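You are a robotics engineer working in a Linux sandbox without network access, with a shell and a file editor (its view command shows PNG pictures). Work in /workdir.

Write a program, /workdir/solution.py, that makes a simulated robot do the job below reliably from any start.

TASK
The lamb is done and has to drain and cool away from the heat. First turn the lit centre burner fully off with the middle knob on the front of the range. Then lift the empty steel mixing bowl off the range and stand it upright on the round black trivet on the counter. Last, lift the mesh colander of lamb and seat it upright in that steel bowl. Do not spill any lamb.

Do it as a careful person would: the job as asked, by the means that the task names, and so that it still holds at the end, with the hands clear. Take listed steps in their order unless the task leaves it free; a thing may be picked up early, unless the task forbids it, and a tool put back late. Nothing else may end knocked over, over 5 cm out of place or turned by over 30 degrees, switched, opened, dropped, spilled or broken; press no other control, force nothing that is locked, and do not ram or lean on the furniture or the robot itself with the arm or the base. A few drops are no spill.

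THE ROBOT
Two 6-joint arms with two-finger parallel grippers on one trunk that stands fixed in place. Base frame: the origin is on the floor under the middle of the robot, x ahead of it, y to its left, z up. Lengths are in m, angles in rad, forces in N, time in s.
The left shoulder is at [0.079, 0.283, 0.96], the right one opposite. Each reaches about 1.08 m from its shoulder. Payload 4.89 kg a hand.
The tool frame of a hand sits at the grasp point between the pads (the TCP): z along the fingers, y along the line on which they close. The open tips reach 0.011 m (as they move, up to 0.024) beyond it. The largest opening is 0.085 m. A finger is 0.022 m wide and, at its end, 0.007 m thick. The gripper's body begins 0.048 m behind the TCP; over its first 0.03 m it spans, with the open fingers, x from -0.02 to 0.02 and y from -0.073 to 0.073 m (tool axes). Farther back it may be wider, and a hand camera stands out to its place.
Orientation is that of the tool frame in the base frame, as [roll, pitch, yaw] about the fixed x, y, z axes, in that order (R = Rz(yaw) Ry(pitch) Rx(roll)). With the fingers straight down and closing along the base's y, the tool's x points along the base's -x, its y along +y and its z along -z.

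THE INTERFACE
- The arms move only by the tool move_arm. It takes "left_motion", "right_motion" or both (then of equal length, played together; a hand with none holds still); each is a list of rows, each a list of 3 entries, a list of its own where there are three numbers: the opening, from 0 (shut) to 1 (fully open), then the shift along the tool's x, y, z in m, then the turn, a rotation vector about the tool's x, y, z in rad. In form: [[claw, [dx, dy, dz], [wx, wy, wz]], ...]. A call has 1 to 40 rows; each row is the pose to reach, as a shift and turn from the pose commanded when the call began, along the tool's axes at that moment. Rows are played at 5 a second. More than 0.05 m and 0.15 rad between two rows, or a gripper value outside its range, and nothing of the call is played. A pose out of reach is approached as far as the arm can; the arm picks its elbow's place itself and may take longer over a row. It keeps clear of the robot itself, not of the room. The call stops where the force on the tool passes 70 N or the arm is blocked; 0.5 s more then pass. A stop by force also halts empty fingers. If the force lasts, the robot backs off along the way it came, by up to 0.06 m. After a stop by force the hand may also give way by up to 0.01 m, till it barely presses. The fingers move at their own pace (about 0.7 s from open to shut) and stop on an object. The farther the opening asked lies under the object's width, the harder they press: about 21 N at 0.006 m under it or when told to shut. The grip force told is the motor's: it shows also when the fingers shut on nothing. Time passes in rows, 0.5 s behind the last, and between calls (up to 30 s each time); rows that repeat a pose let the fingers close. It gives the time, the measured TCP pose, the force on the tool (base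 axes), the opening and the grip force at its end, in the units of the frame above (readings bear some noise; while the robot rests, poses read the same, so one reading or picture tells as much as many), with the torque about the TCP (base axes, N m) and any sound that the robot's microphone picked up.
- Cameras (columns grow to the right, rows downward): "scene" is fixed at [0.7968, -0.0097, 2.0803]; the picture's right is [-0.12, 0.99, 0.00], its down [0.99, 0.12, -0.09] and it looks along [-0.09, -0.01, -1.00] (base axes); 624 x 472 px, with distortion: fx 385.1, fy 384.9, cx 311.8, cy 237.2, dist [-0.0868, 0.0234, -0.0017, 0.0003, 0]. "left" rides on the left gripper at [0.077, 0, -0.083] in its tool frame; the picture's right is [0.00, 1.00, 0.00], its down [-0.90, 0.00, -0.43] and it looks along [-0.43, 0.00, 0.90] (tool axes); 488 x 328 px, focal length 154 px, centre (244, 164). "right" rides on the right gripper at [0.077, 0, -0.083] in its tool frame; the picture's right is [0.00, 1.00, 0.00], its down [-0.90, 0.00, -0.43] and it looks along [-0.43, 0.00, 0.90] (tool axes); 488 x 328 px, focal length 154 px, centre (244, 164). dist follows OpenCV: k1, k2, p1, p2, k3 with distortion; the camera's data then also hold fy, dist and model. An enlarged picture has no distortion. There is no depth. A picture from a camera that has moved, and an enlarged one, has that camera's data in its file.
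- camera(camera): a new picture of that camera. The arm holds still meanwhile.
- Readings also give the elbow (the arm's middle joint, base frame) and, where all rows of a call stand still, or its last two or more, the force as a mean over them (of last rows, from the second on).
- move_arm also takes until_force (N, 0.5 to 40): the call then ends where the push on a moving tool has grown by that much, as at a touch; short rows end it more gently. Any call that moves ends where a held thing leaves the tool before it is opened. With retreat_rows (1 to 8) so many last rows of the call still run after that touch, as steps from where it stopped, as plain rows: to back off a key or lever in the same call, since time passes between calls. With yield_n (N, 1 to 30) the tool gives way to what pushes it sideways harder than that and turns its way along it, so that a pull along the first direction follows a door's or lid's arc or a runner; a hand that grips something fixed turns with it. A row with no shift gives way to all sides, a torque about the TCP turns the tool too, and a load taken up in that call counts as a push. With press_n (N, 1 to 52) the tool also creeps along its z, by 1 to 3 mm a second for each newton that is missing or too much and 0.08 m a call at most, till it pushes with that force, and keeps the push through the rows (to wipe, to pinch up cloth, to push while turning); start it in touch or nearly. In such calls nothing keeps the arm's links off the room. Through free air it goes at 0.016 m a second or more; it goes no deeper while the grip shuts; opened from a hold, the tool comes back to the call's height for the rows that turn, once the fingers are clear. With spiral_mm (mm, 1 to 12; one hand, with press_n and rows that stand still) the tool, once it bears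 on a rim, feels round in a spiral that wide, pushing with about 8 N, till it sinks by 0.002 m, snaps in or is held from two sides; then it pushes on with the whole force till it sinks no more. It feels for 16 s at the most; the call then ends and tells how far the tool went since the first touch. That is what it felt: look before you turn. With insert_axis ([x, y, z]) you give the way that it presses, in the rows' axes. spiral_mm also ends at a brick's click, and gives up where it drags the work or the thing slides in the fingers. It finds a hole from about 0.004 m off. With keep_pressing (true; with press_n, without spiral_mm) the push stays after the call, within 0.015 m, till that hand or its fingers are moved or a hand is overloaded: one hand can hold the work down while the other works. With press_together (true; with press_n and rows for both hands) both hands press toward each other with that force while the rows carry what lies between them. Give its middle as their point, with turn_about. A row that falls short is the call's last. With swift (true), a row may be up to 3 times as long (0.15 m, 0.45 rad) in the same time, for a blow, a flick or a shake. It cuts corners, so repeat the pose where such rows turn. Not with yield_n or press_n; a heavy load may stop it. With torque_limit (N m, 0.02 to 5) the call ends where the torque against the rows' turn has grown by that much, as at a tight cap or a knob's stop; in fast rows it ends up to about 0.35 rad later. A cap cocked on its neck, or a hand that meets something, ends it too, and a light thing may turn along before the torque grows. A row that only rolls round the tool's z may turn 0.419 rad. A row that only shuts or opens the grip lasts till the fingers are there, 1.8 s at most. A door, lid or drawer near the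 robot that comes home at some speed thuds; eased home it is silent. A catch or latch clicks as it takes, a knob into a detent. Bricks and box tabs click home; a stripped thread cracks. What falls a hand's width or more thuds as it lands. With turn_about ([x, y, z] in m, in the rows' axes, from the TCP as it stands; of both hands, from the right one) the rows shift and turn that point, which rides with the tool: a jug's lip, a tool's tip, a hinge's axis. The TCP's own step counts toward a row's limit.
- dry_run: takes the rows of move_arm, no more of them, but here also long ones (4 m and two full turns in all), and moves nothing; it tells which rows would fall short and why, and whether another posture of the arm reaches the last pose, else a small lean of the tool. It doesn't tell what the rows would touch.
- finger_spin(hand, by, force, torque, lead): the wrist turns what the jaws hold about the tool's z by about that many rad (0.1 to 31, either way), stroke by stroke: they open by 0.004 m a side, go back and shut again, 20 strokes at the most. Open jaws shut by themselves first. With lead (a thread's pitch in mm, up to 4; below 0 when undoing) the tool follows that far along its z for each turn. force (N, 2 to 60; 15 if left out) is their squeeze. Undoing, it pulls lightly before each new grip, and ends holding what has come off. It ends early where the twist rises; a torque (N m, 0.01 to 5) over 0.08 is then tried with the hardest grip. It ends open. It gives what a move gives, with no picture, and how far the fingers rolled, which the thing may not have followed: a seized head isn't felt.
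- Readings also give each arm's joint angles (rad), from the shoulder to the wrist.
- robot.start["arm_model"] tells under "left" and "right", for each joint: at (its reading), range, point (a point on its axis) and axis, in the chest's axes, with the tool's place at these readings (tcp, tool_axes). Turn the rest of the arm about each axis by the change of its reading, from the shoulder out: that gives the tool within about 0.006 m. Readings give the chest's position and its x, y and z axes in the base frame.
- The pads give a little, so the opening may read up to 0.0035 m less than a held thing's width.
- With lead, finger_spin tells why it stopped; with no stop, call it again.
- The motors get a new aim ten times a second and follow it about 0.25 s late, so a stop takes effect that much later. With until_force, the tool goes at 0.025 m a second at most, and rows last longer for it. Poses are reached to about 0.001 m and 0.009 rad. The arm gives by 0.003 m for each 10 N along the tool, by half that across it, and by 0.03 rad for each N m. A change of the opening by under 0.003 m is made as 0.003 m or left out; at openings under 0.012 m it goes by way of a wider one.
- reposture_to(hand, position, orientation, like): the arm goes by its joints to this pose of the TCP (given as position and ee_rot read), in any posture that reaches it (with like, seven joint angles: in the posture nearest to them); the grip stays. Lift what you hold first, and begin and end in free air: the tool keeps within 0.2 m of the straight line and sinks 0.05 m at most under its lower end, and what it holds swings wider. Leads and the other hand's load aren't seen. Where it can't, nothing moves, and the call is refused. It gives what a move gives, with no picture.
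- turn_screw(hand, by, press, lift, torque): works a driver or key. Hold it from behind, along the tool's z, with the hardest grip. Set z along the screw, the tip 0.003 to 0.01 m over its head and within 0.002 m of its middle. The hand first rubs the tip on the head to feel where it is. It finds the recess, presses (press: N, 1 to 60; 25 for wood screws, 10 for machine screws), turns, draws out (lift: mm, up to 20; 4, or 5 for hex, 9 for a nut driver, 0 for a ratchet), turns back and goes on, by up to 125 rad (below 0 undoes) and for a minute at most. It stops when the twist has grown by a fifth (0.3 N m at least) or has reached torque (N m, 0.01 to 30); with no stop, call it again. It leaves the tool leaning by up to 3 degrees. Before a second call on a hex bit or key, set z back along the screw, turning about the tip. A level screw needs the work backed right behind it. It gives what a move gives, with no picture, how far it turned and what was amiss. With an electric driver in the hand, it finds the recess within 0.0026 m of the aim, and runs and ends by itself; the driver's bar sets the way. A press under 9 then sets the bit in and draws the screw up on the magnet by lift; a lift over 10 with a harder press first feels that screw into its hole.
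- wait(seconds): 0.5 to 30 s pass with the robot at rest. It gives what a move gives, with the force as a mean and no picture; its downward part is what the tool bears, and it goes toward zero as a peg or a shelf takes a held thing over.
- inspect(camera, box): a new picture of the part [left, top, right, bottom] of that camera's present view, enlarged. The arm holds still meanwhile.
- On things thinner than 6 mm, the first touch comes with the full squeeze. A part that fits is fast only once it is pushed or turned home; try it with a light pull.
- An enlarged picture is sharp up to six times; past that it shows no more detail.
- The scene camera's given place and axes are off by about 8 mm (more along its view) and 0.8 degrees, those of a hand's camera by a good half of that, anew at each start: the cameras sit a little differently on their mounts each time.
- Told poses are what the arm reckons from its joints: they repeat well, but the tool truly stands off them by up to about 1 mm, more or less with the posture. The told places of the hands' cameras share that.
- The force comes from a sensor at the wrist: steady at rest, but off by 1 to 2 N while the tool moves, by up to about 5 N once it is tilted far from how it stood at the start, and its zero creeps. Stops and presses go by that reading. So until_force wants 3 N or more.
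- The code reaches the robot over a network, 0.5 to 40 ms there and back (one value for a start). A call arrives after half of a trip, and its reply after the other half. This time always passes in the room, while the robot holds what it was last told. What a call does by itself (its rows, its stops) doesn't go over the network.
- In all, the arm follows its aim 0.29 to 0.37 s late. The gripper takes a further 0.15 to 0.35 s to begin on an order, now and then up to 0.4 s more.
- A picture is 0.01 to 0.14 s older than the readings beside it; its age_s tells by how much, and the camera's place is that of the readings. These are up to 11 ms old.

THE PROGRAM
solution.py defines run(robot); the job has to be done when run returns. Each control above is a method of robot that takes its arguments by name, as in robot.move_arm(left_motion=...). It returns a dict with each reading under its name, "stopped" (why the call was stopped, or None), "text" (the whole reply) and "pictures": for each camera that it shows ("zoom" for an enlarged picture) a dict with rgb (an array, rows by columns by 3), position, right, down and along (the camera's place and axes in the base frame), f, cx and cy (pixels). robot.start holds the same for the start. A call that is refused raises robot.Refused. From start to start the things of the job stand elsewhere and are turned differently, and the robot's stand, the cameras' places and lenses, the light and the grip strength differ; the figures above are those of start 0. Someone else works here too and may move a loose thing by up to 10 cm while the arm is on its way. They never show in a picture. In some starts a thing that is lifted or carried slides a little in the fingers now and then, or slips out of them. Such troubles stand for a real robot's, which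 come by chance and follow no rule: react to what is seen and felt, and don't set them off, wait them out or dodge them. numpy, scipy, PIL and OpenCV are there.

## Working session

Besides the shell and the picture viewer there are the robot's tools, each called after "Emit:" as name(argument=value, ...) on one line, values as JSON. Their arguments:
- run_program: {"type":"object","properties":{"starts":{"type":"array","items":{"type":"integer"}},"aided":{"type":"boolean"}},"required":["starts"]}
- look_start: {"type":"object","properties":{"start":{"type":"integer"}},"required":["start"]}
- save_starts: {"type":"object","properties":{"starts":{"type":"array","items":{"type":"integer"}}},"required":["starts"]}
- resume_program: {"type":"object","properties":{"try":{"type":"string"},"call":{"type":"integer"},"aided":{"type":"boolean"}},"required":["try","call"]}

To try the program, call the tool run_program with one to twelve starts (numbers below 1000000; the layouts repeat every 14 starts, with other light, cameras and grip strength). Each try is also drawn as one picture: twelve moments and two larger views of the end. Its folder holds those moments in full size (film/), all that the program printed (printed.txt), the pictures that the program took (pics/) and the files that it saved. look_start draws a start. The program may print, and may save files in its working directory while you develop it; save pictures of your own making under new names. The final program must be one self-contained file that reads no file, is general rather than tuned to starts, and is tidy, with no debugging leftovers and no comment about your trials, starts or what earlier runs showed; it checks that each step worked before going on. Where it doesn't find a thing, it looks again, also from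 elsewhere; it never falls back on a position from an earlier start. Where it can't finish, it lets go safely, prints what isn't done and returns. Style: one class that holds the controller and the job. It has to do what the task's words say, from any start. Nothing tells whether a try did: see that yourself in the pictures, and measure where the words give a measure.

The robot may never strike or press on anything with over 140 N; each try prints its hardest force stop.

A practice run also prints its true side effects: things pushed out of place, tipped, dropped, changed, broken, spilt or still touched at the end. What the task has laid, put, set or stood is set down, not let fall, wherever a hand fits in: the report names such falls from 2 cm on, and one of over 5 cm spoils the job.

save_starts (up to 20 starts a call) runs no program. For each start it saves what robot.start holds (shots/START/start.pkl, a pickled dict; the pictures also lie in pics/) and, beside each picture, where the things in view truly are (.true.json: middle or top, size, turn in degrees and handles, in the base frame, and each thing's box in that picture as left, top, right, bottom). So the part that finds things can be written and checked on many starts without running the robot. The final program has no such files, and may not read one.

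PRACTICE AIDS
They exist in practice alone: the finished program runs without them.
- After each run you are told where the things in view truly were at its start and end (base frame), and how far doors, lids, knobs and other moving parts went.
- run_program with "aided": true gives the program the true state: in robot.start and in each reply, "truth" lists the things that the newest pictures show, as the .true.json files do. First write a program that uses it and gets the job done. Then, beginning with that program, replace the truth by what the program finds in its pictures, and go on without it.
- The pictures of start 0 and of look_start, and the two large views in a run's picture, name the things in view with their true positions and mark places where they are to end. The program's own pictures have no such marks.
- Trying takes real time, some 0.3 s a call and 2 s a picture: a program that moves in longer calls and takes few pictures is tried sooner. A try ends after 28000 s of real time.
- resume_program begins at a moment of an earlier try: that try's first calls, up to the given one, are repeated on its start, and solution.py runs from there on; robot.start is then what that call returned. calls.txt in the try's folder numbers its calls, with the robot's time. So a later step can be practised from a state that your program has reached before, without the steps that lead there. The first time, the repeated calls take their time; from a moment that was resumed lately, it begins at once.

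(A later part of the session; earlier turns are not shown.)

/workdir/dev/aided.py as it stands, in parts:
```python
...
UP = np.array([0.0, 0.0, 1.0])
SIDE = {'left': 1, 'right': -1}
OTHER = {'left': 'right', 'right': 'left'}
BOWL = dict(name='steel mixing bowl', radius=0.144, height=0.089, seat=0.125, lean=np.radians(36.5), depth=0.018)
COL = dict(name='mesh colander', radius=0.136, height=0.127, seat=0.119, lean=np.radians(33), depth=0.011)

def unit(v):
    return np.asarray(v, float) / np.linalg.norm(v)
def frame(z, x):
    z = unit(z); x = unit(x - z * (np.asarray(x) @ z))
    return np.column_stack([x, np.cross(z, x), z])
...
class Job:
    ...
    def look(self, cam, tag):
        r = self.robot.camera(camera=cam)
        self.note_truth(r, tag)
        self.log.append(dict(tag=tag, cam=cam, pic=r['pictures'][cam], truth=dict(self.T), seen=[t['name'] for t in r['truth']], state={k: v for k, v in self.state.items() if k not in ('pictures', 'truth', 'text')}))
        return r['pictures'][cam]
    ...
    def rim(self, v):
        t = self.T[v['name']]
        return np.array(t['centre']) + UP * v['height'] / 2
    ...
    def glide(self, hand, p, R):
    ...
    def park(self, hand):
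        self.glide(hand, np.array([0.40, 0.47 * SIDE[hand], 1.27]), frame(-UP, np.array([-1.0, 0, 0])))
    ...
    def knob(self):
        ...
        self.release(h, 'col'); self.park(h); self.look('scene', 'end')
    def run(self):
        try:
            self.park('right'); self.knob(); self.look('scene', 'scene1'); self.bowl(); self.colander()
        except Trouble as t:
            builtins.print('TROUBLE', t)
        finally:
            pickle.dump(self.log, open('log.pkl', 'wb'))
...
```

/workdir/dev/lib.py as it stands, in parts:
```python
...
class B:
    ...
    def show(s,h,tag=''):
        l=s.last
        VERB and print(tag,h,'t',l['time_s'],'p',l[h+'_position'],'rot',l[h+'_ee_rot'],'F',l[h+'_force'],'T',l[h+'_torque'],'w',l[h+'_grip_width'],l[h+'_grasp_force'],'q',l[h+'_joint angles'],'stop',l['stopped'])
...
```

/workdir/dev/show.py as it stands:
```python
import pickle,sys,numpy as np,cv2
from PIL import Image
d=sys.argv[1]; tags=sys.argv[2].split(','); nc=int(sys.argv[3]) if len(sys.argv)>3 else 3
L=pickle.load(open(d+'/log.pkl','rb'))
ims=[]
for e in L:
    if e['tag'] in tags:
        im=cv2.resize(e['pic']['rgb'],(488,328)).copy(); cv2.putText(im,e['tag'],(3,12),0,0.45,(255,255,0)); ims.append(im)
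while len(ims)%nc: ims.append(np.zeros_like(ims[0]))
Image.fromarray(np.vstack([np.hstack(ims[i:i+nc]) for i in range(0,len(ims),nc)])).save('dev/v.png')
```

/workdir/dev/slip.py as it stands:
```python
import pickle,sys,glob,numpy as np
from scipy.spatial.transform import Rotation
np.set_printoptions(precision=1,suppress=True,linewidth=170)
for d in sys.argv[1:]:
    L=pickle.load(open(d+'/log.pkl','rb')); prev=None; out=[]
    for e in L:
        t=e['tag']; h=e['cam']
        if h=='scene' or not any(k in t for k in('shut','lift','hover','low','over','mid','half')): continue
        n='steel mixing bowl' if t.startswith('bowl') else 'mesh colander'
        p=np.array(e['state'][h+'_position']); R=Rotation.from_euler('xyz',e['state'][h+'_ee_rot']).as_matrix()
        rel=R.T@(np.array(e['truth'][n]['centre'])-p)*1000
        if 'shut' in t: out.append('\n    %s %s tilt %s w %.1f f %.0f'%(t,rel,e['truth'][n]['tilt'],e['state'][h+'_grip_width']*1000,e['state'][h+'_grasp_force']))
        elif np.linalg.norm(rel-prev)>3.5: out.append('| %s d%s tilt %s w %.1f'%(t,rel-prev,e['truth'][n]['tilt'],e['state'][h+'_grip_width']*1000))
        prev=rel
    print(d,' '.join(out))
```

Emit:
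run_program(starts=[1000,2001,3002,4003,5004,6005,7006,8007,9008,10009], aided=true)

```text
start 1000: the program ran to its end; ended at 186 s after 143 calls; force stops 0; side effects: none; picture: runs/009_start1000/film.png
truly, at the start (base frame, m): centre burner knob middle [0.765, 0.2, 0.832], turned to 90.0 degrees (shut 0.0, open 165.0); steel mixing bowl middle [0.941, -0.021, 0.99], turned -90.0 degrees; trivet middle [0.803, -0.319, 0.929], turned 44.0 degrees; mesh colander middle [0.931, 0.429, 1.009], turned -90.0 degrees; bowl top [0.941, -0.021, 0.949], turned -90.0 degrees; front left burner knob middle [0.765, 0.355, 0.832], turned to 0.0 degrees (shut 0.0, open 165.0); back left burner knob middle [0.765, 0.44, 0.832], turned to 0.0 degrees (shut 0.0, open 165.0)
truly, at the end (base frame, m): centre burner knob middle [0.765, 0.2, 0.832], turned to 0.0 degrees (shut 0.0, open 165.0); steel mixing bowl middle [0.803, -0.32, 0.983], turned -91.0 degrees; trivet middle [0.803, -0.319, 0.929], turned 44.0 degrees; mesh colander middle [0.805, -0.318, 1.006], turned -124.0 degrees; bowl top [0.803, -0.32, 0.942], turned -91.0 degrees
truly, parts that move: centre burner knob turns from 0 (shut) to 165 (open) degrees: 90 at the start, -0 to 90 on the way, 0 at the end; front left burner knob turns from 0 (shut) to 165 (open) degrees: 0 at the start, 0 to 0 on the way, 0 at the end; back left burner knob turns from 0 (shut) to 165 (open) degrees: 0 at the start, 0 to 0 on the way, 0 at the end; front right burner knob turns from 0 (shut) to 165 (open) degrees: 0 at the start, 0 to 0 on the way, 0 at the end; back right burner knob turns from 0 (shut) to 165 (open) degrees: 0 at the start, 0 to 0 on the way, 0 at the end; oven light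 knob turns from 0 (shut) to 90 (open) degrees: 0 at the start, 0 to 0 on the way, 0 at the end; oven dial turns from 0 (shut) to 260 (open) degrees: 0 at the start, 0 to 0 on the way, 0 at the end; oven door turns from 0 (shut) to 88 (open) degrees: -0 at the start, -0 to -0 on the way, -0 at the end

start 2001: the program ran to its end; ended at 189 s after 143 calls; force stops 0; side effects: none; picture: runs/009_start2001/film.png
truly, at the start (base frame, m): centre burner knob middle [0.716, 0.25, 0.832], turned to 90.0 degrees (shut 0.0, open 165.0); steel mixing bowl middle [0.891, 0.028, 0.99], turned -90.0 degrees; trivet middle [0.733, -0.412, 0.929], turned 21.0 degrees; mesh colander middle [0.881, 0.479, 1.009], turned -90.0 degrees; bowl top [0.891, 0.028, 0.949], turned -90.0 degrees; oven dial middle [0.715, -0.075, 0.832], turned to 0.0 degrees (shut 0.0, open 260.0); back right burner knob middle [0.715, 0.01, 0.832], turned to 0.0 degrees (shut 0.0, open 165.0)
truly, at the end (base frame, m): centre burner knob middle [0.716, 0.25, 0.832], turned to -0.0 degrees (shut 0.0, open 165.0); steel mixing bowl middle [0.732, -0.412, 0.983], turned -91.0 degrees; trivet middle [0.733, -0.412, 0.929], turned 21.0 degrees; mesh colander middle [0.735, -0.414, 1.006], turned -127.0 degrees; bowl top [0.732, -0.412, 0.942], turned -91.0 degrees
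truly, parts that move: centre burner knob turns from 0 (shut) to 165 (open) degrees: 90 at the start, -0 to 93 on the way, -0 at the end; oven dial turns from 0 (shut) to 260 (open) degrees: 0 at the start, 0 to 0 on the way, 0 at the end; back right burner knob turns from 0 (shut) to 165 (open) degrees: 0 at the start, 0 to 0 on the way, 0 at the end; front left burner knob turns from 0 (shut) to 165 (open) degrees: 0 at the start, 0 to 0 on the way, 0 at the end; front right burner knob turns from 0 (shut) to 165 (open) degrees: 0 at the start, 0 to 0 on the way, 0 at the end; back left burner knob turns from 0 (shut) to 165 (open) degrees: 0 at the start, 0 to 0 on the way, 0 at the end; oven light knob turns from 0 (shut) to 90 (open) degrees: 0 at the start, 0 to 0 on the way, 0 at the end; oven door turns from 0 (shut) to 88 (open) degrees: -0 at the start, -0 to -0 on the way, -0 at the end

start 3002: the program ran to its end; ended at 181 s after 143 calls; force stops 0; side effects: none; picture: runs/009_start3002/film.png
truly, at the start (base frame, m): centre burner knob middle [0.766, 0.2, 0.832], turned to 90.0 degrees (shut 0.0, open 165.0); steel mixing bowl middle [0.941, -0.022, 0.99], turned -90.0 degrees; trivet middle [0.803, -0.319, 0.929], turned 44.0 degrees; mesh colander middle [0.931, 0.429, 1.009], turned -90.0 degrees; bowl top [0.941, -0.022, 0.949], turned -90.0 degrees; wooden spatula middle [0.86, 0.144, 0.949], turned 84.0 degrees
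truly, at the end (base frame, m): centre burner knob middle [0.766, 0.2, 0.832], turned to 0.0 degrees (shut 0.0, open 165.0); steel mixing bowl middle [0.802, -0.318, 0.983], turned -92.0 degrees; trivet middle [0.803, -0.319, 0.929], turned 44.0 degrees; mesh colander middle [0.804, -0.321, 1.006], turned -129.0 degrees; bowl top [0.802, -0.318, 0.942], turned -92.0 degrees
truly, parts that move: centre burner knob turns from 0 (shut) to 165 (open) degrees: 90 at the start, -0 to 92.3 on the way, 0 at the end; front left burner knob turns from 0 (shut) to 165 (open) degrees: 0 at the start, 0 to 0 on the way, 0 at the end; front right burner knob turns from 0 (shut) to 165 (open) degrees: 0 at the start, 0 to 0 on the way, 0 at the end; back left burner knob turns from 0 (shut) to 165 (open) degrees: 0 at the start, 0 to 0 on the way, 0 at the end; back right burner knob turns from 0 (shut) to 165 (open) degrees: 0 at the start, 0 to 0 on the way, 0 at the end; oven light knob turns from 0 (shut) to 90 (open) degrees: 0 at the start, 0 to 0 on the way, 0 at the end; oven dial turns from 0 (shut) to 260 (open) degrees: 0 at the start, 0 to 0 on the way, 0 at the end; oven door turns from 0 (shut) to 88 (open) degrees: -0 at the start, -0 to -0 on the way, -0 at the end

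start 4003: the program ran to its end; ended at 120 s after 91 calls; force stops 0; side effects: spilled 3 ml or g; something was spilt; picture: runs/009_start4003/film.png
truly, at the start (base frame, m): centre burner knob middle [0.716, 0.25, 0.832], turned to 90.0 degrees (shut 0.0, open 165.0); steel mixing bowl middle [0.891, 0.028, 0.99], turned -90.0 degrees; trivet middle [0.733, -0.412, 0.929], turned 21.0 degrees; mesh colander middle [0.881, 0.479, 1.009], turned -90.0 degrees; bowl top [0.891, 0.028, 0.949], turned -90.0 degrees; oven dial middle [0.715, -0.075, 0.832], turned to 0.0 degrees (shut 0.0, open 260.0); back right burner knob middle [0.715, 0.01, 0.832], turned to 0.0 degrees (shut 0.0, open 165.0); front left burner knob middle [0.716, 0.405, 0.832], turned to 0.0 degrees (shut 0.0, open 165.0)
truly, at the end (base frame, m): centre burner knob middle [0.716, 0.25, 0.832], turned to 0.0 degrees (shut 0.0, open 165.0); steel mixing bowl middle [0.734, -0.412, 0.983], turned -91.0 degrees; trivet middle [0.733, -0.412, 0.929], turned 21.0 degrees; mesh colander middle [0.807, 0.264, 1.034], turned -52.0 degrees; bowl top [0.734, -0.412, 0.942], turned -91.0 degrees; wooden spatula middle [0.798, 0.198, 0.949], turned 80.0 degrees; large burner cap middle [0.911, 0.021, 0.908], turned -90.0 degrees; burner grate middle [1.031, 0.017, 0.916], turned -90.0 degrees; narrow burner grate middle [1.031, 0.248, 0.916], turned -90.0 degrees; front right burner knob middle [0.716, 0.095, 0.832], turned to 0.0 degrees (shut 0.0, open 165.0); oval burner cap middle [1.032, 0.25, 0.904], turned -90.0 degrees; frying pan middle [1.075, 0.373, 0.994], turned 103.0 degrees; back right burner knob middle [0.715, 0.01, 0.832], turned to 0.0 degrees (shut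 0.0, open 165.0)
truly, parts that move: centre burner knob turns from 0 (shut) to 165 (open) degrees: 90 at the start, -0 to 90.8 on the way, 0 at the end; oven dial turns from 0 (shut) to 260 (open) degrees: 0 at the start, 0 to 0 on the way, 0 at the end; back right burner knob turns from 0 (shut) to 165 (open) degrees: 0 at the start, 0 to 0 on the way, 0 at the end; front left burner knob turns from 0 (shut) to 165 (open) degrees: 0 at the start, 0 to 0 on the way, 0 at the end; front right burner knob turns from 0 (shut) to 165 (open) degrees: 0 at the start, 0 to 0 on the way, 0 at the end; back left burner knob turns from 0 (shut) to 165 (open) degrees: 0 at the start, 0 to 0 on the way, 0 at the end; oven light knob turns from 0 (shut) to 90 (open) degrees: 0 at the start, 0 to 0 on the way, 0 at the end; oven door turns from 0 (shut) to 88 (open) degrees: -0 at the start, -0 to -0 on the way, -0 at the end
TROUBLE lost it

start 5004: the program ran to its end; ended at 180 s after 143 calls; force stops 0; side effects: none; picture: runs/009_start5004/film.png
truly, at the start (base frame, m): centre burner knob middle [0.766, 0.2, 0.832], turned to 90.0 degrees (shut 0.0, open 165.0); steel mixing bowl middle [0.941, -0.022, 0.99], turned -90.0 degrees; trivet middle [0.803, -0.319, 0.929], turned 44.0 degrees; mesh colander middle [0.931, 0.429, 1.009], turned -90.0 degrees; bowl top [0.941, -0.022, 0.949], turned -90.0 degrees; oven dial middle [0.765, -0.125, 0.832], turned to 0.0 degrees (shut 0.0, open 260.0); back right burner knob middle [0.765, -0.04, 0.832], turned to 0.0 degrees (shut 0.0, open 165.0)
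truly, at the end (base frame, m): centre burner knob middle [0.766, 0.2, 0.832], turned to 0.0 degrees (shut 0.0, open 165.0); steel mixing bowl middle [0.797, -0.32, 0.983], turned -92.0 degrees; trivet middle [0.803, -0.319, 0.929], turned 44.0 degrees; mesh colander middle [0.801, -0.316, 1.006], turned -117.0 degrees; bowl top [0.797, -0.32, 0.942], turned -92.0 degrees
truly, parts that move: centre burner knob turns from 0 (shut) to 165 (open) degrees: 90 at the start, 0 to 90 on the way, 0 at the end; oven dial turns from 0 (shut) to 260 (open) degrees: 0 at the start, 0 to 0 on the way, 0 at the end; back right burner knob turns from 0 (shut) to 165 (open) degrees: 0 at the start, 0 to 0 on the way, 0 at the end; front left burner knob turns from 0 (shut) to 165 (open) degrees: 0 at the start, 0 to 0 on the way, 0 at the end; front right burner knob turns from 0 (shut) to 165 (open) degrees: 0 at the start, 0 to 0 on the way, 0 at the end; back left burner knob turns from 0 (shut) to 165 (open) degrees: 0 at the start, 0 to 0 on the way, 0 at the end; oven light knob turns from 0 (shut) to 90 (open) degrees: 0 at the start, 0 to 0 on the way, 0 at the end; oven door turns from 0 (shut) to 88 (open) degrees: -0 at the start, -0 to -0 on the way, -0 at the end

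start 6005: the program ran to its end; ended at 188 s after 143 calls; force stops 0; side effects: none; picture: runs/009_start6005/film.png
truly, at the start (base frame, m): centre burner knob middle [0.715, 0.25, 0.832], turned to 90.0 degrees (shut 0.0, open 165.0); steel mixing bowl middle [0.891, 0.029, 0.99], turned -90.0 degrees; trivet middle [0.733, -0.412, 0.929], turned 21.0 degrees; mesh colander middle [0.881, 0.479, 1.009], turned -90.0 degrees; bowl top [0.891, 0.029, 0.949], turned -90.0 degrees; wooden spatula middle [0.81, 0.194, 0.949], turned 84.0 degrees; front left burner knob middle [0.715, 0.405, 0.832], turned to 0.0 degrees (shut 0.0, open 165.0); back left burner knob middle [0.715, 0.49, 0.832], turned to 0.0 degrees (shut 0.0, open 165.0)
truly, at the end (base frame, m): centre burner knob middle [0.715, 0.25, 0.832], turned to 0.0 degrees (shut 0.0, open 165.0); steel mixing bowl middle [0.732, -0.413, 0.983], turned -90.0 degrees; trivet middle [0.733, -0.412, 0.929], turned 21.0 degrees; mesh colander middle [0.734, -0.413, 1.006], turned -127.0 degrees; bowl top [0.732, -0.413, 0.942], turned -90.0 degrees
truly, parts that move: centre burner knob turns from 0 (shut) to 165 (open) degrees: 90 at the start, -0 to 91.2 on the way, 0 at the end; front left burner knob turns from 0 (shut) to 165 (open) degrees: 0 at the start, 0 to 0 on the way, 0 at the end; back left burner knob turns from 0 (shut) to 165 (open) degrees: 0 at the start, 0 to 0 on the way, 0 at the end; front right burner knob turns from 0 (shut) to 165 (open) degrees: 0 at the start, 0 to 0 on the way, 0 at the end; back right burner knob turns from 0 (shut) to 165 (open) degrees: 0 at the start, 0 to 0 on the way, 0 at the end; oven light knob turns from 0 (shut)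 to 90 (open) degrees: 0 at the start, 0 to 0 on the way, 0 at the end; oven dial turns from 0 (shut) to 260 (open) degrees: 0 at the start, 0 to 0 on the way, 0 at the end; oven door turns from 0 (shut) to 88 (open) degrees: -0 at the start, -0 to -0 on the way, -0 at the end

start 7006: the program ran to its end; ended at 188 s after 143 calls; force stops 0; side effects: none; picture: runs/009_start7006/film.png
truly, at the start (base frame, m): centre burner knob middle [0.765, 0.2, 0.832], turned to 90.0 degrees (shut 0.0, open 165.0); steel mixing bowl middle [0.941, -0.021, 0.99], turned -90.0 degrees; trivet middle [0.803, -0.319, 0.929], turned 44.0 degrees; mesh colander middle [0.931, 0.429, 1.009], turned -90.0 degrees; bowl top [0.941, -0.021, 0.949], turned -90.0 degrees; front left burner knob middle [0.765, 0.355, 0.832], turned to 0.0 degrees (shut 0.0, open 165.0); wooden spatula middle [0.86, 0.144, 0.949], turned 84.0 degrees; back left burner knob middle [0.765, 0.44, 0.832], turned to 0.0 degrees (shut 0.0, open 165.0); oven light knob middle [0.765, 0.525, 0.832], turned to 0.0 degrees (shut 0.0, open 90.0)
truly, at the end (base frame, m): centre burner knob middle [0.765, 0.2, 0.832], turned to 0.0 degrees (shut 0.0, open 165.0); steel mixing bowl middle [0.804, -0.32, 0.983], turned -91.0 degrees; trivet middle [0.803, -0.319, 0.929], turned 44.0 degrees; mesh colander middle [0.805, -0.32, 1.006], turned -127.0 degrees; bowl top [0.804, -0.32, 0.942], turned -91.0 degrees
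truly, parts that move: centre burner knob turns from 0 (shut) to 165 (open) degrees: 90 at the start, -0 to 90 on the way, 0 at the end; front left burner knob turns from 0 (shut) to 165 (open) degrees: 0 at the start, 0 to 0 on the way, 0 at the end; back left burner knob turns from 0 (shut) to 165 (open) degrees: 0 at the start, 0 to 0 on the way, 0 at the end; oven light knob turns from 0 (shut) to 90 (open) degrees: 0 at the start, 0 to 0 on the way, 0 at the end; front right burner knob turns from 0 (shut) to 165 (open) degrees: 0 at the start, 0 to 0 on the way, 0 at the end; back right burner knob turns from 0 (shut) to 165 (open) degrees: 0 at the start, 0 to 0 on the way, 0 at the end; oven dial turns from 0 (shut) to 260 (open) degrees: 0 at the start, 0 to 0 on the way, 0 at the end; oven door turns from 0 (shut) to 88 (open) degrees: -0 at the start, -0 to -0 on the way, -0 at the end

start 8007: the program ran to its end; ended at 188 s after 143 calls; force stops 0; side effects: none; picture: runs/009_start8007/film.png
truly, at the start (base frame, m): centre burner knob middle [0.716, 0.25, 0.832], turned to 90.0 degrees (shut 0.0, open 165.0); steel mixing bowl middle [0.891, 0.028, 0.99], turned -90.0 degrees; trivet middle [0.733, -0.412, 0.929], turned 21.0 degrees; mesh colander middle [0.881, 0.479, 1.009], turned -90.0 degrees; bowl top [0.891, 0.028, 0.949], turned -90.0 degrees
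truly, at the end (base frame, m): centre burner knob middle [0.716, 0.25, 0.832], turned to 0.0 degrees (shut 0.0, open 165.0); steel mixing bowl middle [0.733, -0.412, 0.983], turned -91.0 degrees; trivet middle [0.733, -0.412, 0.929], turned 21.0 degrees; mesh colander middle [0.733, -0.413, 1.006], turned -127.0 degrees; bowl top [0.733, -0.412, 0.942], turned -91.0 degrees
truly, parts that move: centre burner knob turns from 0 (shut) to 165 (open) degrees: 90 at the start, -0 to 91.5 on the way, 0 at the end; front right burner knob turns from 0 (shut) to 165 (open) degrees: 0 at the start, 0 to 0 on the way, 0 at the end; front left burner knob turns from 0 (shut) to 165 (open) degrees: 0 at the start, 0 to 0 on the way, 0 at the end; back right burner knob turns from 0 (shut) to 165 (open) degrees: 0 at the start, 0 to 0 on the way, 0 at the end; back left burner knob turns from 0 (shut) to 165 (open) degrees: 0 at the start, 0 to 0 on the way, 0 at the end; oven dial turns from 0 (shut) to 260 (open) degrees: 0 at the start, 0 to 0 on the way, 0 at the end; oven light knob turns from 0 (shut) to 90 (open) degrees: 0 at the start, 0 to 0 on the way, 0 at the end; oven door turns from 0 (shut) to 88 (open) degrees: -0 at the start, -0 to -0 on the way, -0 at the end

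start 9008: the program ran to its end; ended at 184 s after 143 calls; force stops 0; side effects: none; picture: runs/009_start9008/film.png
truly, at the start (base frame, m): centre burner knob middle [0.766, 0.2, 0.832], turned to 90.0 degrees (shut 0.0, open 165.0); steel mixing bowl middle [0.941, -0.022, 0.99], turned -90.0 degrees; trivet middle [0.803, -0.319, 0.929], turned 44.0 degrees; mesh colander middle [0.931, 0.429, 1.009], turned -90.0 degrees; bowl top [0.941, -0.022, 0.949], turned -90.0 degrees
truly, at the end (base frame, m): centre burner knob middle [0.766, 0.2, 0.832], turned to 0.2 degrees (shut 0.0, open 165.0); steel mixing bowl middle [0.803, -0.32, 0.983], turned -91.0 degrees; trivet middle [0.803, -0.319, 0.929], turned 44.0 degrees; mesh colander middle [0.805, -0.323, 1.006], turned -129.0 degrees; bowl top [0.803, -0.32, 0.942], turned -91.0 degrees
truly, parts that move: centre burner knob turns from 0 (shut) to 165 (open) degrees: 90 at the start, 0.1 to 91.8 on the way, 0.2 at the end; front left burner knob turns from 0 (shut) to 165 (open) degrees: 0 at the start, 0 to 0 on the way, 0 at the end; front right burner knob turns from 0 (shut) to 165 (open) degrees: 0 at the start, 0 to 0 on the way, 0 at the end; back left burner knob turns from 0 (shut) to 165 (open) degrees: 0 at the start, 0 to 0 on the way, 0 at the end; back right burner knob turns from 0 (shut) to 165 (open) degrees: 0 at the start, 0 to 0 on the way, 0 at the end; oven light knob turns from 0 (shut) to 90 (open) degrees: 0 at the start, 0 to 0 on the way, 0 at the end; oven dial turns from 0 (shut) to 260 (open) degrees: 0 at the start, 0 to 0 on the way, 0 at the end; oven door turns from 0 (shut) to 88 (open) degrees: -0 at the start, -0 to -0 on the way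, -0 at the end

start 10009: the program ran to its end; ended at 191 s after 143 calls; force stops 0; side effects: none; picture: runs/009_start10009/film.png
truly, at the start (base frame, m): centre burner knob middle [0.715, 0.25, 0.832], turned to 90.0 degrees (shut 0.0, open 165.0); steel mixing bowl middle [0.891, 0.029, 0.99], turned -90.0 degrees; trivet middle [0.733, -0.412, 0.929], turned 21.0 degrees; mesh colander middle [0.881, 0.479, 1.009], turned -90.0 degrees; bowl top [0.891, 0.029, 0.949], turned -90.0 degrees; wooden spatula middle [0.81, 0.194, 0.949], turned 84.0 degrees; front left burner knob middle [0.715, 0.405, 0.832], turned to 0.0 degrees (shut 0.0, open 165.0)
truly, at the end (base frame, m): centre burner knob middle [0.715, 0.25, 0.832], turned to -0.0 degrees (shut 0.0, open 165.0); steel mixing bowl middle [0.734, -0.412, 0.983], turned -91.0 degrees; trivet middle [0.733, -0.412, 0.929], turned 21.0 degrees; mesh colander middle [0.736, -0.411, 1.006], turned -126.0 degrees; bowl top [0.734, -0.412, 0.942], turned -91.0 degrees
truly, parts that move: centre burner knob turns from 0 (shut) to 165 (open) degrees: 90 at the start, -0 to 91.2 on the way, -0 at the end; front left burner knob turns from 0 (shut) to 165 (open) degrees: 0 at the start, 0 to 0 on the way, 0 at the end; front right burner knob turns from 0 (shut) to 165 (open) degrees: 0 at the start, 0 to 0 on the way, 0 at the end; back right burner knob turns from 0 (shut) to 165 (open) degrees: 0 at the start, 0 to 0 on the way, 0 at the end; back left burner knob turns from 0 (shut) to 165 (open) degrees: 0 at the start, 0 to 0 on the way, 0 at the end; oven dial turns from 0 (shut) to 260 (open) degrees: 0 at the start, 0 to 0 on the way, 0 at the end; oven light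 knob turns from 0 (shut) to 90 (open) degrees: 0 at the start, 0 to 0 on the way, 0 at the end; oven door turns from 0 (shut) to 88 (open) degrees: -0 at the start, -0 to -0 on the way, -0 at the end
```

```bash
cd /workdir; python3 dev/slip.py runs/009_start* | cut -c1-260; tail -14 runs/009_start4003/dbg.txt | cut -c1-220; tail -12 runs/009_start4003/calls.txt | tr '\n' ';'; python3 dev/show.py runs/009_start4003 col_shut,col_lift1,col_lift2,col_over,lost,bowl_check
```

```text
runs/009_start1000 
    bowl_shut [  0.9 -85.3  88.5] tilt 1 w 9.2 f 26 
    col_shut [  0.1  75.9 104.4] tilt 1 w 12.3 f 26 | col_lift1 d[-0.5 -3.5  7.2] tilt 1 w 12.3 
    take_shut [ -3.1 -78.  101.9] tilt 1 w 12.8 f 26
runs/009_start10009 
    bowl_shut [  1.6 -85.8  88.4] tilt 0 w 9.3 f 26 
    col_shut [ -0.5  76.9 104.6] tilt 1 w 12.9 f 27 
    take_shut [ -3.3 -76.2 104.2] tilt 2 w 13.2 f 26 | col_lift3 d[ 4.6 -0.5 -0.3] tilt 2 w 12.9
runs/009_start2001 
    bowl_shut [  0.7 -84.6  88.3] tilt 0 w 9.2 f 26 
    col_shut [  0.2  75.8 105.4] tilt 1 w 12.3 f 28 
    take_shut [ -2.3 -77.5 101.7] tilt 2 w 13.3 f 26
runs/009_start3002 
    bowl_shut [  1.7 -86.8  89.3] tilt 1 w 9.7 f 42 
    col_shut [  0.2  76.1 104.9] tilt 1 w 12.5 f 44 
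    take_shut [  1.2 -79.5  99.4] tilt 4 w 14.0 f 41
runs/009_start4003 
    bowl_shut [  1.6 -85.8  89.5] tilt 0 w 9.6 f 27 
    col_shut [  0.4  76.2 103.8] tilt 0 w 12.6 f 28 | col_lift2 d[  0.8 -87.3  55.1] tilt 36 w 5.6 | col_over d[ 104.4 -163.2  -36.3] tilt 56 w 0.0
runs/009_start5004 
    bowl_shut [  2.8 -85.   89.2] tilt 0 w 9.2 f 25 
    col_shut [ -0.2  77.  104.6] tilt 0 w 12.4 f 26 | col_lift2 d[  0.3 -16.4  21.4] tilt 7 w 12.9 
    take_shut [ -1.5 -80.6  96.8] tilt 7 w 13.6 f 25 | col_lift3 d[-12.8  -1.3  -1.9] tilt 7 w 12.0 | col_hover d[5.5 0.7 2. ] tilt 4 w 12.4
runs/009_start6005 
    bowl_shut [  0.8 -86.   88.5] tilt 0 w 9.1 f 26 
    col_shut [  1.2  75.5 105.3] tilt 0 w 12.5 f 26 
    take_shut [ -2.  -76.9 103.2] tilt 2 w 12.7 f 26
runs/009_start7006 
    bowl_shut [  0.7 -86.2  88.2] tilt 0 w 9.5 f 28 
    col_shut [  0.3  76.9 103.5] tilt 1 w 12.3 f 30 
    take_shut [ -2.2 -76.5 104.6] tilt 2 w 12.9 f 30
runs/009_start8007 
    bowl_shut [  2.2 -84.6  89.8] tilt 0 w 9.2 f 22 
    col_shut [  0.1  76.8 104.4] tilt 0 w 12.4 f 22 
    take_shut [ -2.8 -76.2 104. ] tilt 2 w 13.2 f 22 | col_lift3 d[4.3 0.3 0.3] tilt 2 w 12.7 | col_hover d[-0.5  1.5  3.5] tilt 1 w 13.2 | col_half d[0.3 2.4 3.9] tilt 0 w 12.4
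runs/009_start9008 
    bowl_shut [  0.3 -85.   89.1] tilt 1 w 9.6 f 40 
    col_shut [  0.7  77.5 104.3] tilt 0 w 12.5 f 42 
    take_shut [ -0.4 -79.6 100.5] tilt 2 w 13.5 f 39
single right -1
single left -1
left leg 0.3411096341497726
   open t=103.9 left F [2.2, 0.3, 0.1] T [-0.06, 0.22, -0.11] w 0.0425 0.0
   shut t=107.9 left F [2.6, 0.4, -0.4] T [0.2, 0.6, -0.14] w 0.0126 27.7
   [col_shut t=-1.0] mesh colander moved [ 0.005 -0.004  0.003] -> [0.886, 0.475, 1.012] tilt 0 yaw -90.0
   col_lift1 t=111.2 left F [2.9, 0.1, -4.4] T [0.19, 0.64, -0.13] w 0.0126 27.6
   [col_lift1 t=-1.0] mesh colander moved [0.    0.    0.017] -> [0.886, 0.475, 1.029] tilt 1 yaw -90.0
   col_lift2 t=114.8 left F [3.7, -0.8, -0.8] T [-0.2, 0.0, -0.12] w 0.0056 26.5
   [col_lift2 t=-1.0] mesh colander moved [-0.063  0.025 -0.012] -> [0.823, 0.5, 1.017] tilt 36 yaw -96.0
   stop t=119.3 left stopped in row 21 (left hand): the held thing left the tool; the commanded pose is now the measured one [0.8095 0.1318 1.232 ]
   col_over t=120.3 left F [2.6, 0.4, -0.1] T [-0.07, 0.3, -0.13] w 0.0 21.5
   [col_over t=-1.0] mesh colander moved [-0.016 -0.236  0.017] -> [0.807, 0.264, 1.034] tilt 56 yaw -52.0
   [col_over t=-1.0] wooden spatula moved [-0.012  0.004  0.   ] -> [0.798, 0.198, 0.949] tilt 0 yaw 80.0
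80 107.9 s wait;81 107.9 s camera;82 110.2 s move_arm;83 111.2 s wait;84 111.2 s camera;85 113.8 s move_arm;86 114.8 s wait;87 114.8 s camera;88 119.3 s move_arm;89 120.3 s wait;90 120.3 s camera;91 120.3 s camera;
```

View /workdir/dev/v.png

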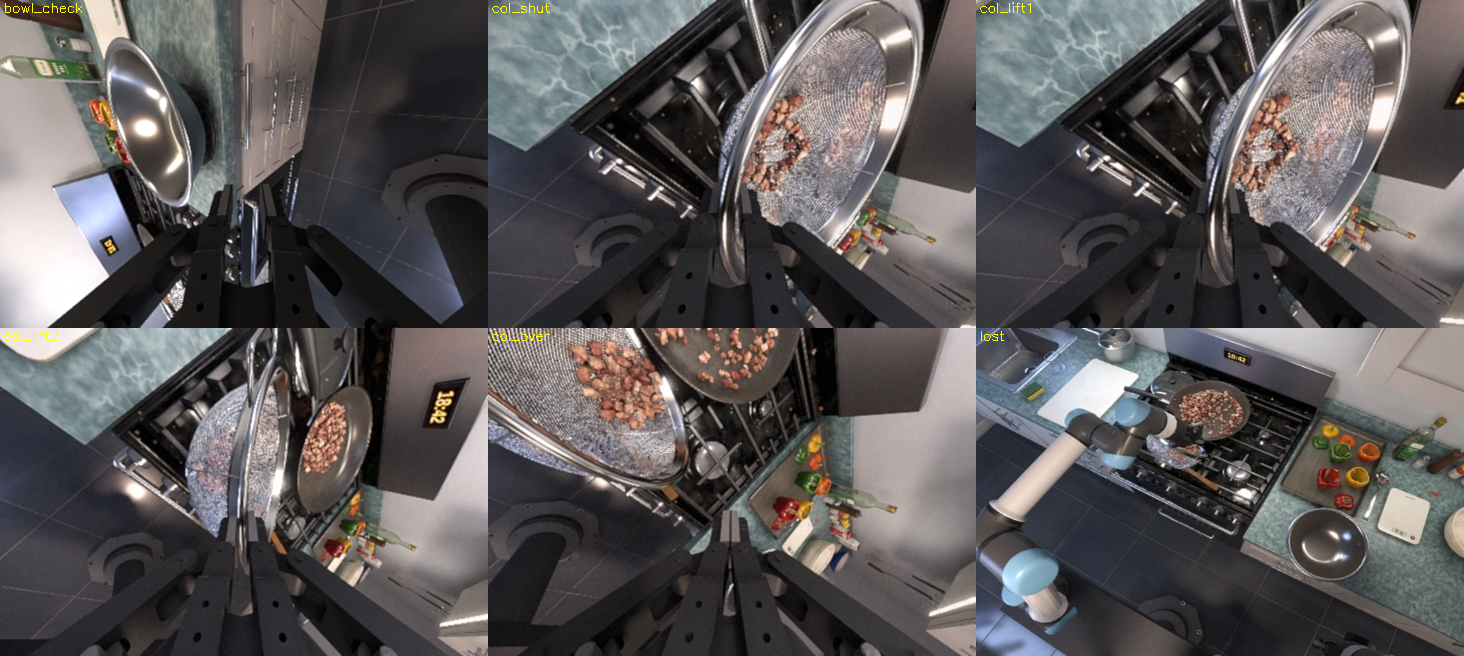

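```bash
cd /workdir; sed -i "s/seat=0.119, lean=np.radians(33), depth=0.011/seat=0.116, lean=np.radians(27), depth=0.025/; s/seat=0.125, lean=np.radians(36.5), depth=0.018/seat=0.125, lean=np.radians(36), depth=0.024/" dev/aided.py; cp dev/aided.py solution.py
```

```text
(no output)
```

Emit:
run_program(starts=[4003,5004], aided=true)

```text
start 4003: the program ran to its end; ended at 182 s after 143 calls; force stops 0; side effects: none; picture: runs/010_start4003/film.png
truly, at the start (base frame, m): centre burner knob middle [0.716, 0.25, 0.832], turned to 90.0 degrees (shut 0.0, open 165.0); steel mixing bowl middle [0.891, 0.028, 0.99], turned -90.0 degrees; trivet middle [0.733, -0.412, 0.929], turned 21.0 degrees; mesh colander middle [0.881, 0.479, 1.009], turned -90.0 degrees; bowl top [0.891, 0.028, 0.949], turned -90.0 degrees; oven dial middle [0.715, -0.075, 0.832], turned to 0.0 degrees (shut 0.0, open 260.0); back right burner knob middle [0.715, 0.01, 0.832], turned to 0.0 degrees (shut 0.0, open 165.0); front left burner knob middle [0.716, 0.405, 0.832], turned to 0.0 degrees (shut 0.0, open 165.0)
truly, at the end (base frame, m): centre burner knob middle [0.716, 0.25, 0.832], turned to 0.0 degrees (shut 0.0, open 165.0); steel mixing bowl middle [0.73, -0.414, 0.983], turned -91.0 degrees; trivet middle [0.733, -0.412, 0.929], turned 21.0 degrees; mesh colander middle [0.728, -0.413, 1.006], turned -126.0 degrees; bowl top [0.73, -0.414, 0.942], turned -91.0 degrees
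truly, parts that move: centre burner knob turns from 0 (shut) to 165 (open) degrees: 90 at the start, -0 to 90 on the way, 0 at the end; oven dial turns from 0 (shut) to 260 (open) degrees: 0 at the start, 0 to 0 on the way, 0 at the end; back right burner knob turns from 0 (shut) to 165 (open) degrees: 0 at the start, 0 to 0 on the way, 0 at the end; front left burner knob turns from 0 (shut) to 165 (open) degrees: 0 at the start, 0 to 0 on the way, 0 at the end; front right burner knob turns from 0 (shut) to 165 (open) degrees: 0 at the start, 0 to 0 on the way, 0 at the end; back left burner knob turns from 0 (shut) to 165 (open) degrees: 0 at the start, 0 to 0 on the way, 0 at the end; oven light knob turns from 0 (shut) to 90 (open) degrees: 0 at the start, 0 to 0 on the way, 0 at the end; oven door turns from 0 (shut) to 88 (open) degrees: -0 at the start, -0 to -0 on the way, -0 at the end

start 5004: the program ran to its end; ended at 181 s after 143 calls; force stops 0; side effects: none; picture: runs/010_start5004/film.png
truly, at the start (base frame, m): centre burner knob middle [0.766, 0.2, 0.832], turned to 90.0 degrees (shut 0.0, open 165.0); steel mixing bowl middle [0.941, -0.022, 0.99], turned -90.0 degrees; trivet middle [0.803, -0.319, 0.929], turned 44.0 degrees; mesh colander middle [0.931, 0.429, 1.009], turned -90.0 degrees; bowl top [0.941, -0.022, 0.949], turned -90.0 degrees; oven dial middle [0.765, -0.125, 0.832], turned to 0.0 degrees (shut 0.0, open 260.0); back right burner knob middle [0.765, -0.04, 0.832], turned to 0.0 degrees (shut 0.0, open 165.0)
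truly, at the end (base frame, m): centre burner knob middle [0.766, 0.2, 0.832], turned to 0.0 degrees (shut 0.0, open 165.0); steel mixing bowl middle [0.798, -0.318, 0.983], turned -91.0 degrees; trivet middle [0.803, -0.319, 0.929], turned 44.0 degrees; mesh colander middle [0.798, -0.317, 1.006], turned -126.0 degrees; bowl top [0.798, -0.318, 0.942], turned -91.0 degrees
truly, parts that move: centre burner knob turns from 0 (shut) to 165 (open) degrees: 90 at the start, -0 to 90 on the way, 0 at the end; oven dial turns from 0 (shut) to 260 (open) degrees: 0 at the start, 0 to 0 on the way, 0 at the end; back right burner knob turns from 0 (shut) to 165 (open) degrees: 0 at the start, 0 to 0 on the way, 0 at the end; front left burner knob turns from 0 (shut) to 165 (open) degrees: 0 at the start, 0 to 0 on the way, 0 at the end; front right burner knob turns from 0 (shut) to 165 (open) degrees: 0 at the start, 0 to 0 on the way, 0 at the end; back left burner knob turns from 0 (shut) to 165 (open) degrees: 0 at the start, 0 to 0 on the way, 0 at the end; oven light knob turns from 0 (shut) to 90 (open) degrees: 0 at the start, 0 to 0 on the way, 0 at the end; oven door turns from 0 (shut) to 88 (open) degrees: -0 at the start, -0 to -0 on the way, -0 at the end
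```

```bash
cd /workdir; sed -i 's/>3.5/>2.5/' dev/slip.py; python3 dev/slip.py runs/010_start* | cut -c1-300; grep -A12 "col_low t=[0-9]" runs/010_start5004/dbg.txt | cut -c1-170
```

```text
runs/010_start4003 
    bowl_shut [  0.  -86.9  84. ] tilt 0 w 9.2 f 26 
    col_shut [-0.8 87.1 82.5] tilt 1 w 10.7 f 26 
    take_shut [ -4.  -87.5  82.2] tilt 1 w 10.7 f 26
runs/010_start5004 
    bowl_shut [ -0.  -86.5  83.3] tilt 0 w 9.2 f 25 
    col_shut [-2.2 87.4 82.4] tilt 0 w 10.8 f 24 
    take_shut [ -3.6 -86.6  81.9] tilt 1 w 11.3 f 25
   col_low t=169.1 right F [0.5, 0.1, -3.8] T [-0.04, 0.48, 0.01] w 0.0108 24.5
   [col_low t=-1.0] mesh colander moved [ 0.     0.    -0.024] -> [0.804, -0.318, 1.022] tilt 1 yaw -127.0
   stop t=171.3 right stopped in row 8 (right hand): the force on the tool changed by as much as was asked; the commanded pose now l [ 0.6892 -0.3205  1.0391]
   col_down t=172.3 right F [0.6, 0.6, -2.0] T [-0.13, 0.23, 0.02] w 0.0108 24.6
   [col_down t=-1.0] mesh colander moved [ 0.     0.    -0.015] -> [0.804, -0.318, 1.007] tilt 1 yaw -127.0
   [col_open t=-1.0] steel mixing bowl moved [-0.004  0.     0.   ] -> [0.8, -0.318, 0.983] tilt 1 yaw -91.0
   [col_open t=-1.0] mesh colander moved [-0.002  0.001 -0.001] -> [0.802, -0.317, 1.006] tilt 1 yaw -126.0
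   [col_back t=-1.0] steel mixing bowl moved [-0.002  0.     0.   ] -> [0.798, -0.318, 0.983] tilt 0 yaw -91.0
   [col_back t=-1.0] mesh colander moved [-0.004  0.     0.   ] -> [0.798, -0.317, 1.006] tilt 0 yaw -126.0
```

```bash
cd /workdir
cat > dev/t.py <<'E'
import pickle, numpy as np, cv2
from PIL import Image
def proj(c,P):
    d=P-c['position']; z=d@c['along']; x=d@c['right']/z; y=d@c['down']/z
    return np.stack([c['cx']+c['f']*x, c['cy']+c['f']*y],-1)
rows=[]
for run in ['runs/010_start4003','runs/008_start10']:
  L=pickle.load(open(run+'/log.pkl','rb'))
  for tag,n,H,R in [('bowl_high','steel mixing bowl',0.089,0.144),('bowl_pre','steel mixing bowl',0.089,0.144),('bowl_lift2','steel mixing bowl',0.089,0.144),('col_high','mesh colander',0.127,0.136),('col_pre','mesh colander',0.127,0.136),('col_hover','mesh colander',0.127,0.136)]:
    e=[e for e in L if e['tag']==tag][0]; c=e['pic']; C=np.array(e['truth'][n]['centre'])+[0,0,H/2-0.002]
    a0=np.arctan2(*(c['position']-C)[1::-1])
    A,Rr=np.meshgrid(a0+np.linspace(-np.pi,np.pi,700),np.linspace(R+0.035,R-0.035,140))
    uv=proj(c,C+np.stack([Rr*np.cos(A),Rr*np.sin(A),0*A],-1)).astype(np.float32)
    im=cv2.remap(c['rgb'],uv[...,0],uv[...,1],cv2.INTER_CUBIC); im[70,::6]=(255,0,0); im[102,::6]=(0,255,0)
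    cv2.putText(im,tag,(3,12),0,0.45,(255,255,0)); rows.append(im)
Image.fromarray(np.hstack([np.vstack(rows[:6]),np.vstack(rows[6:])])).save('dev/v.png')
E
python3 dev/t.py
```

```text
(no output)
```

View /workdir/dev/v.png

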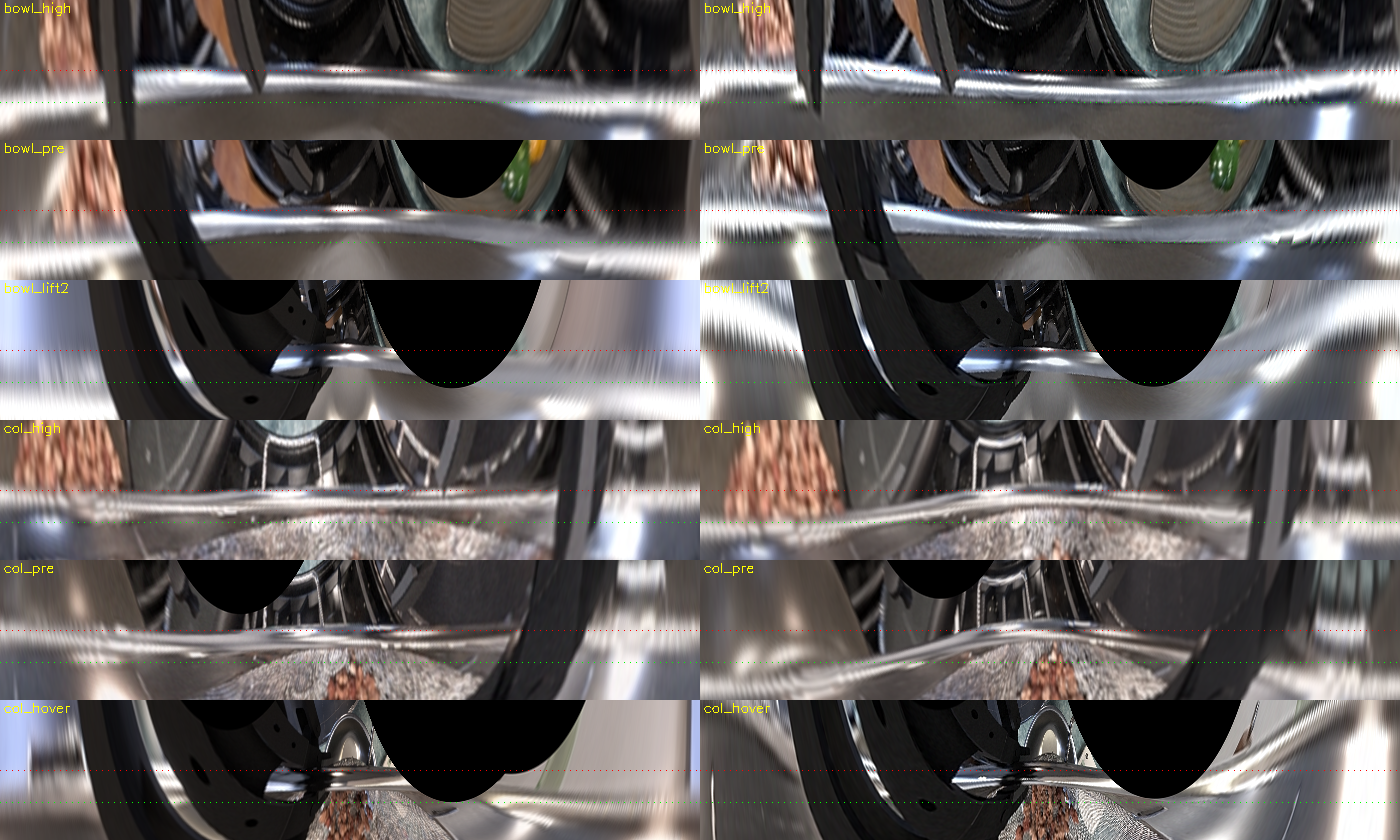

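```bash
cd /workdir; python3 - <<'E'
s=open('dev/aided.py').read()
s=s.replace("""    def run(self):
        try:
            self.park('right'); self.knob();""","""    def dance(self, hand, target):
        base = np.array([0.06, 0.42 * SIDE[hand], 0]); d = (target - base) * [1, 1, 0]
        p = base + unit(d) * min(np.linalg.norm(d) - 0.22, 0.6) + UP * 1.23
        R = frame(np.r_[target[:2], 0.95] - p, -UP)
        eye = p + R @ [0.077, 0, -0.083]
        for turn, shift in [((0, 0, 0), (0, 0, 0)), ((0.5, 0, 0), (0.04, 0, 0)), ((0, 0.25, 1.2), (0, 0.04, 0)), ((0, 0.35, 0), (0, -0.04, 0)), ((-0.5, 0, 0), (-0.04, 0, 0)), ((0, -0.25, -1.2), (0, -0.04, 0)), ((0, -0.35, 0), (0, 0.04, 0))]:
            Q = R @ Rotation.from_rotvec(turn).as_matrix()
            self.glide(hand, eye + R @ shift - Q @ [0.077, 0, -0.083], Q)
            self.state = self.robot.wait(seconds=0.5)
            self.look(hand, 'dance')
    def run(self):
        try:
            self.park('left'); self.dance('right', self.rim(BOWL)); self.park('right'); self.dance('left', self.rim(COL)); self.park('left')
            self.knob();""")
open('dev/aided.py','w').write(s)
E
cp dev/aided.py solution.py
```

```text
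(no output)
```

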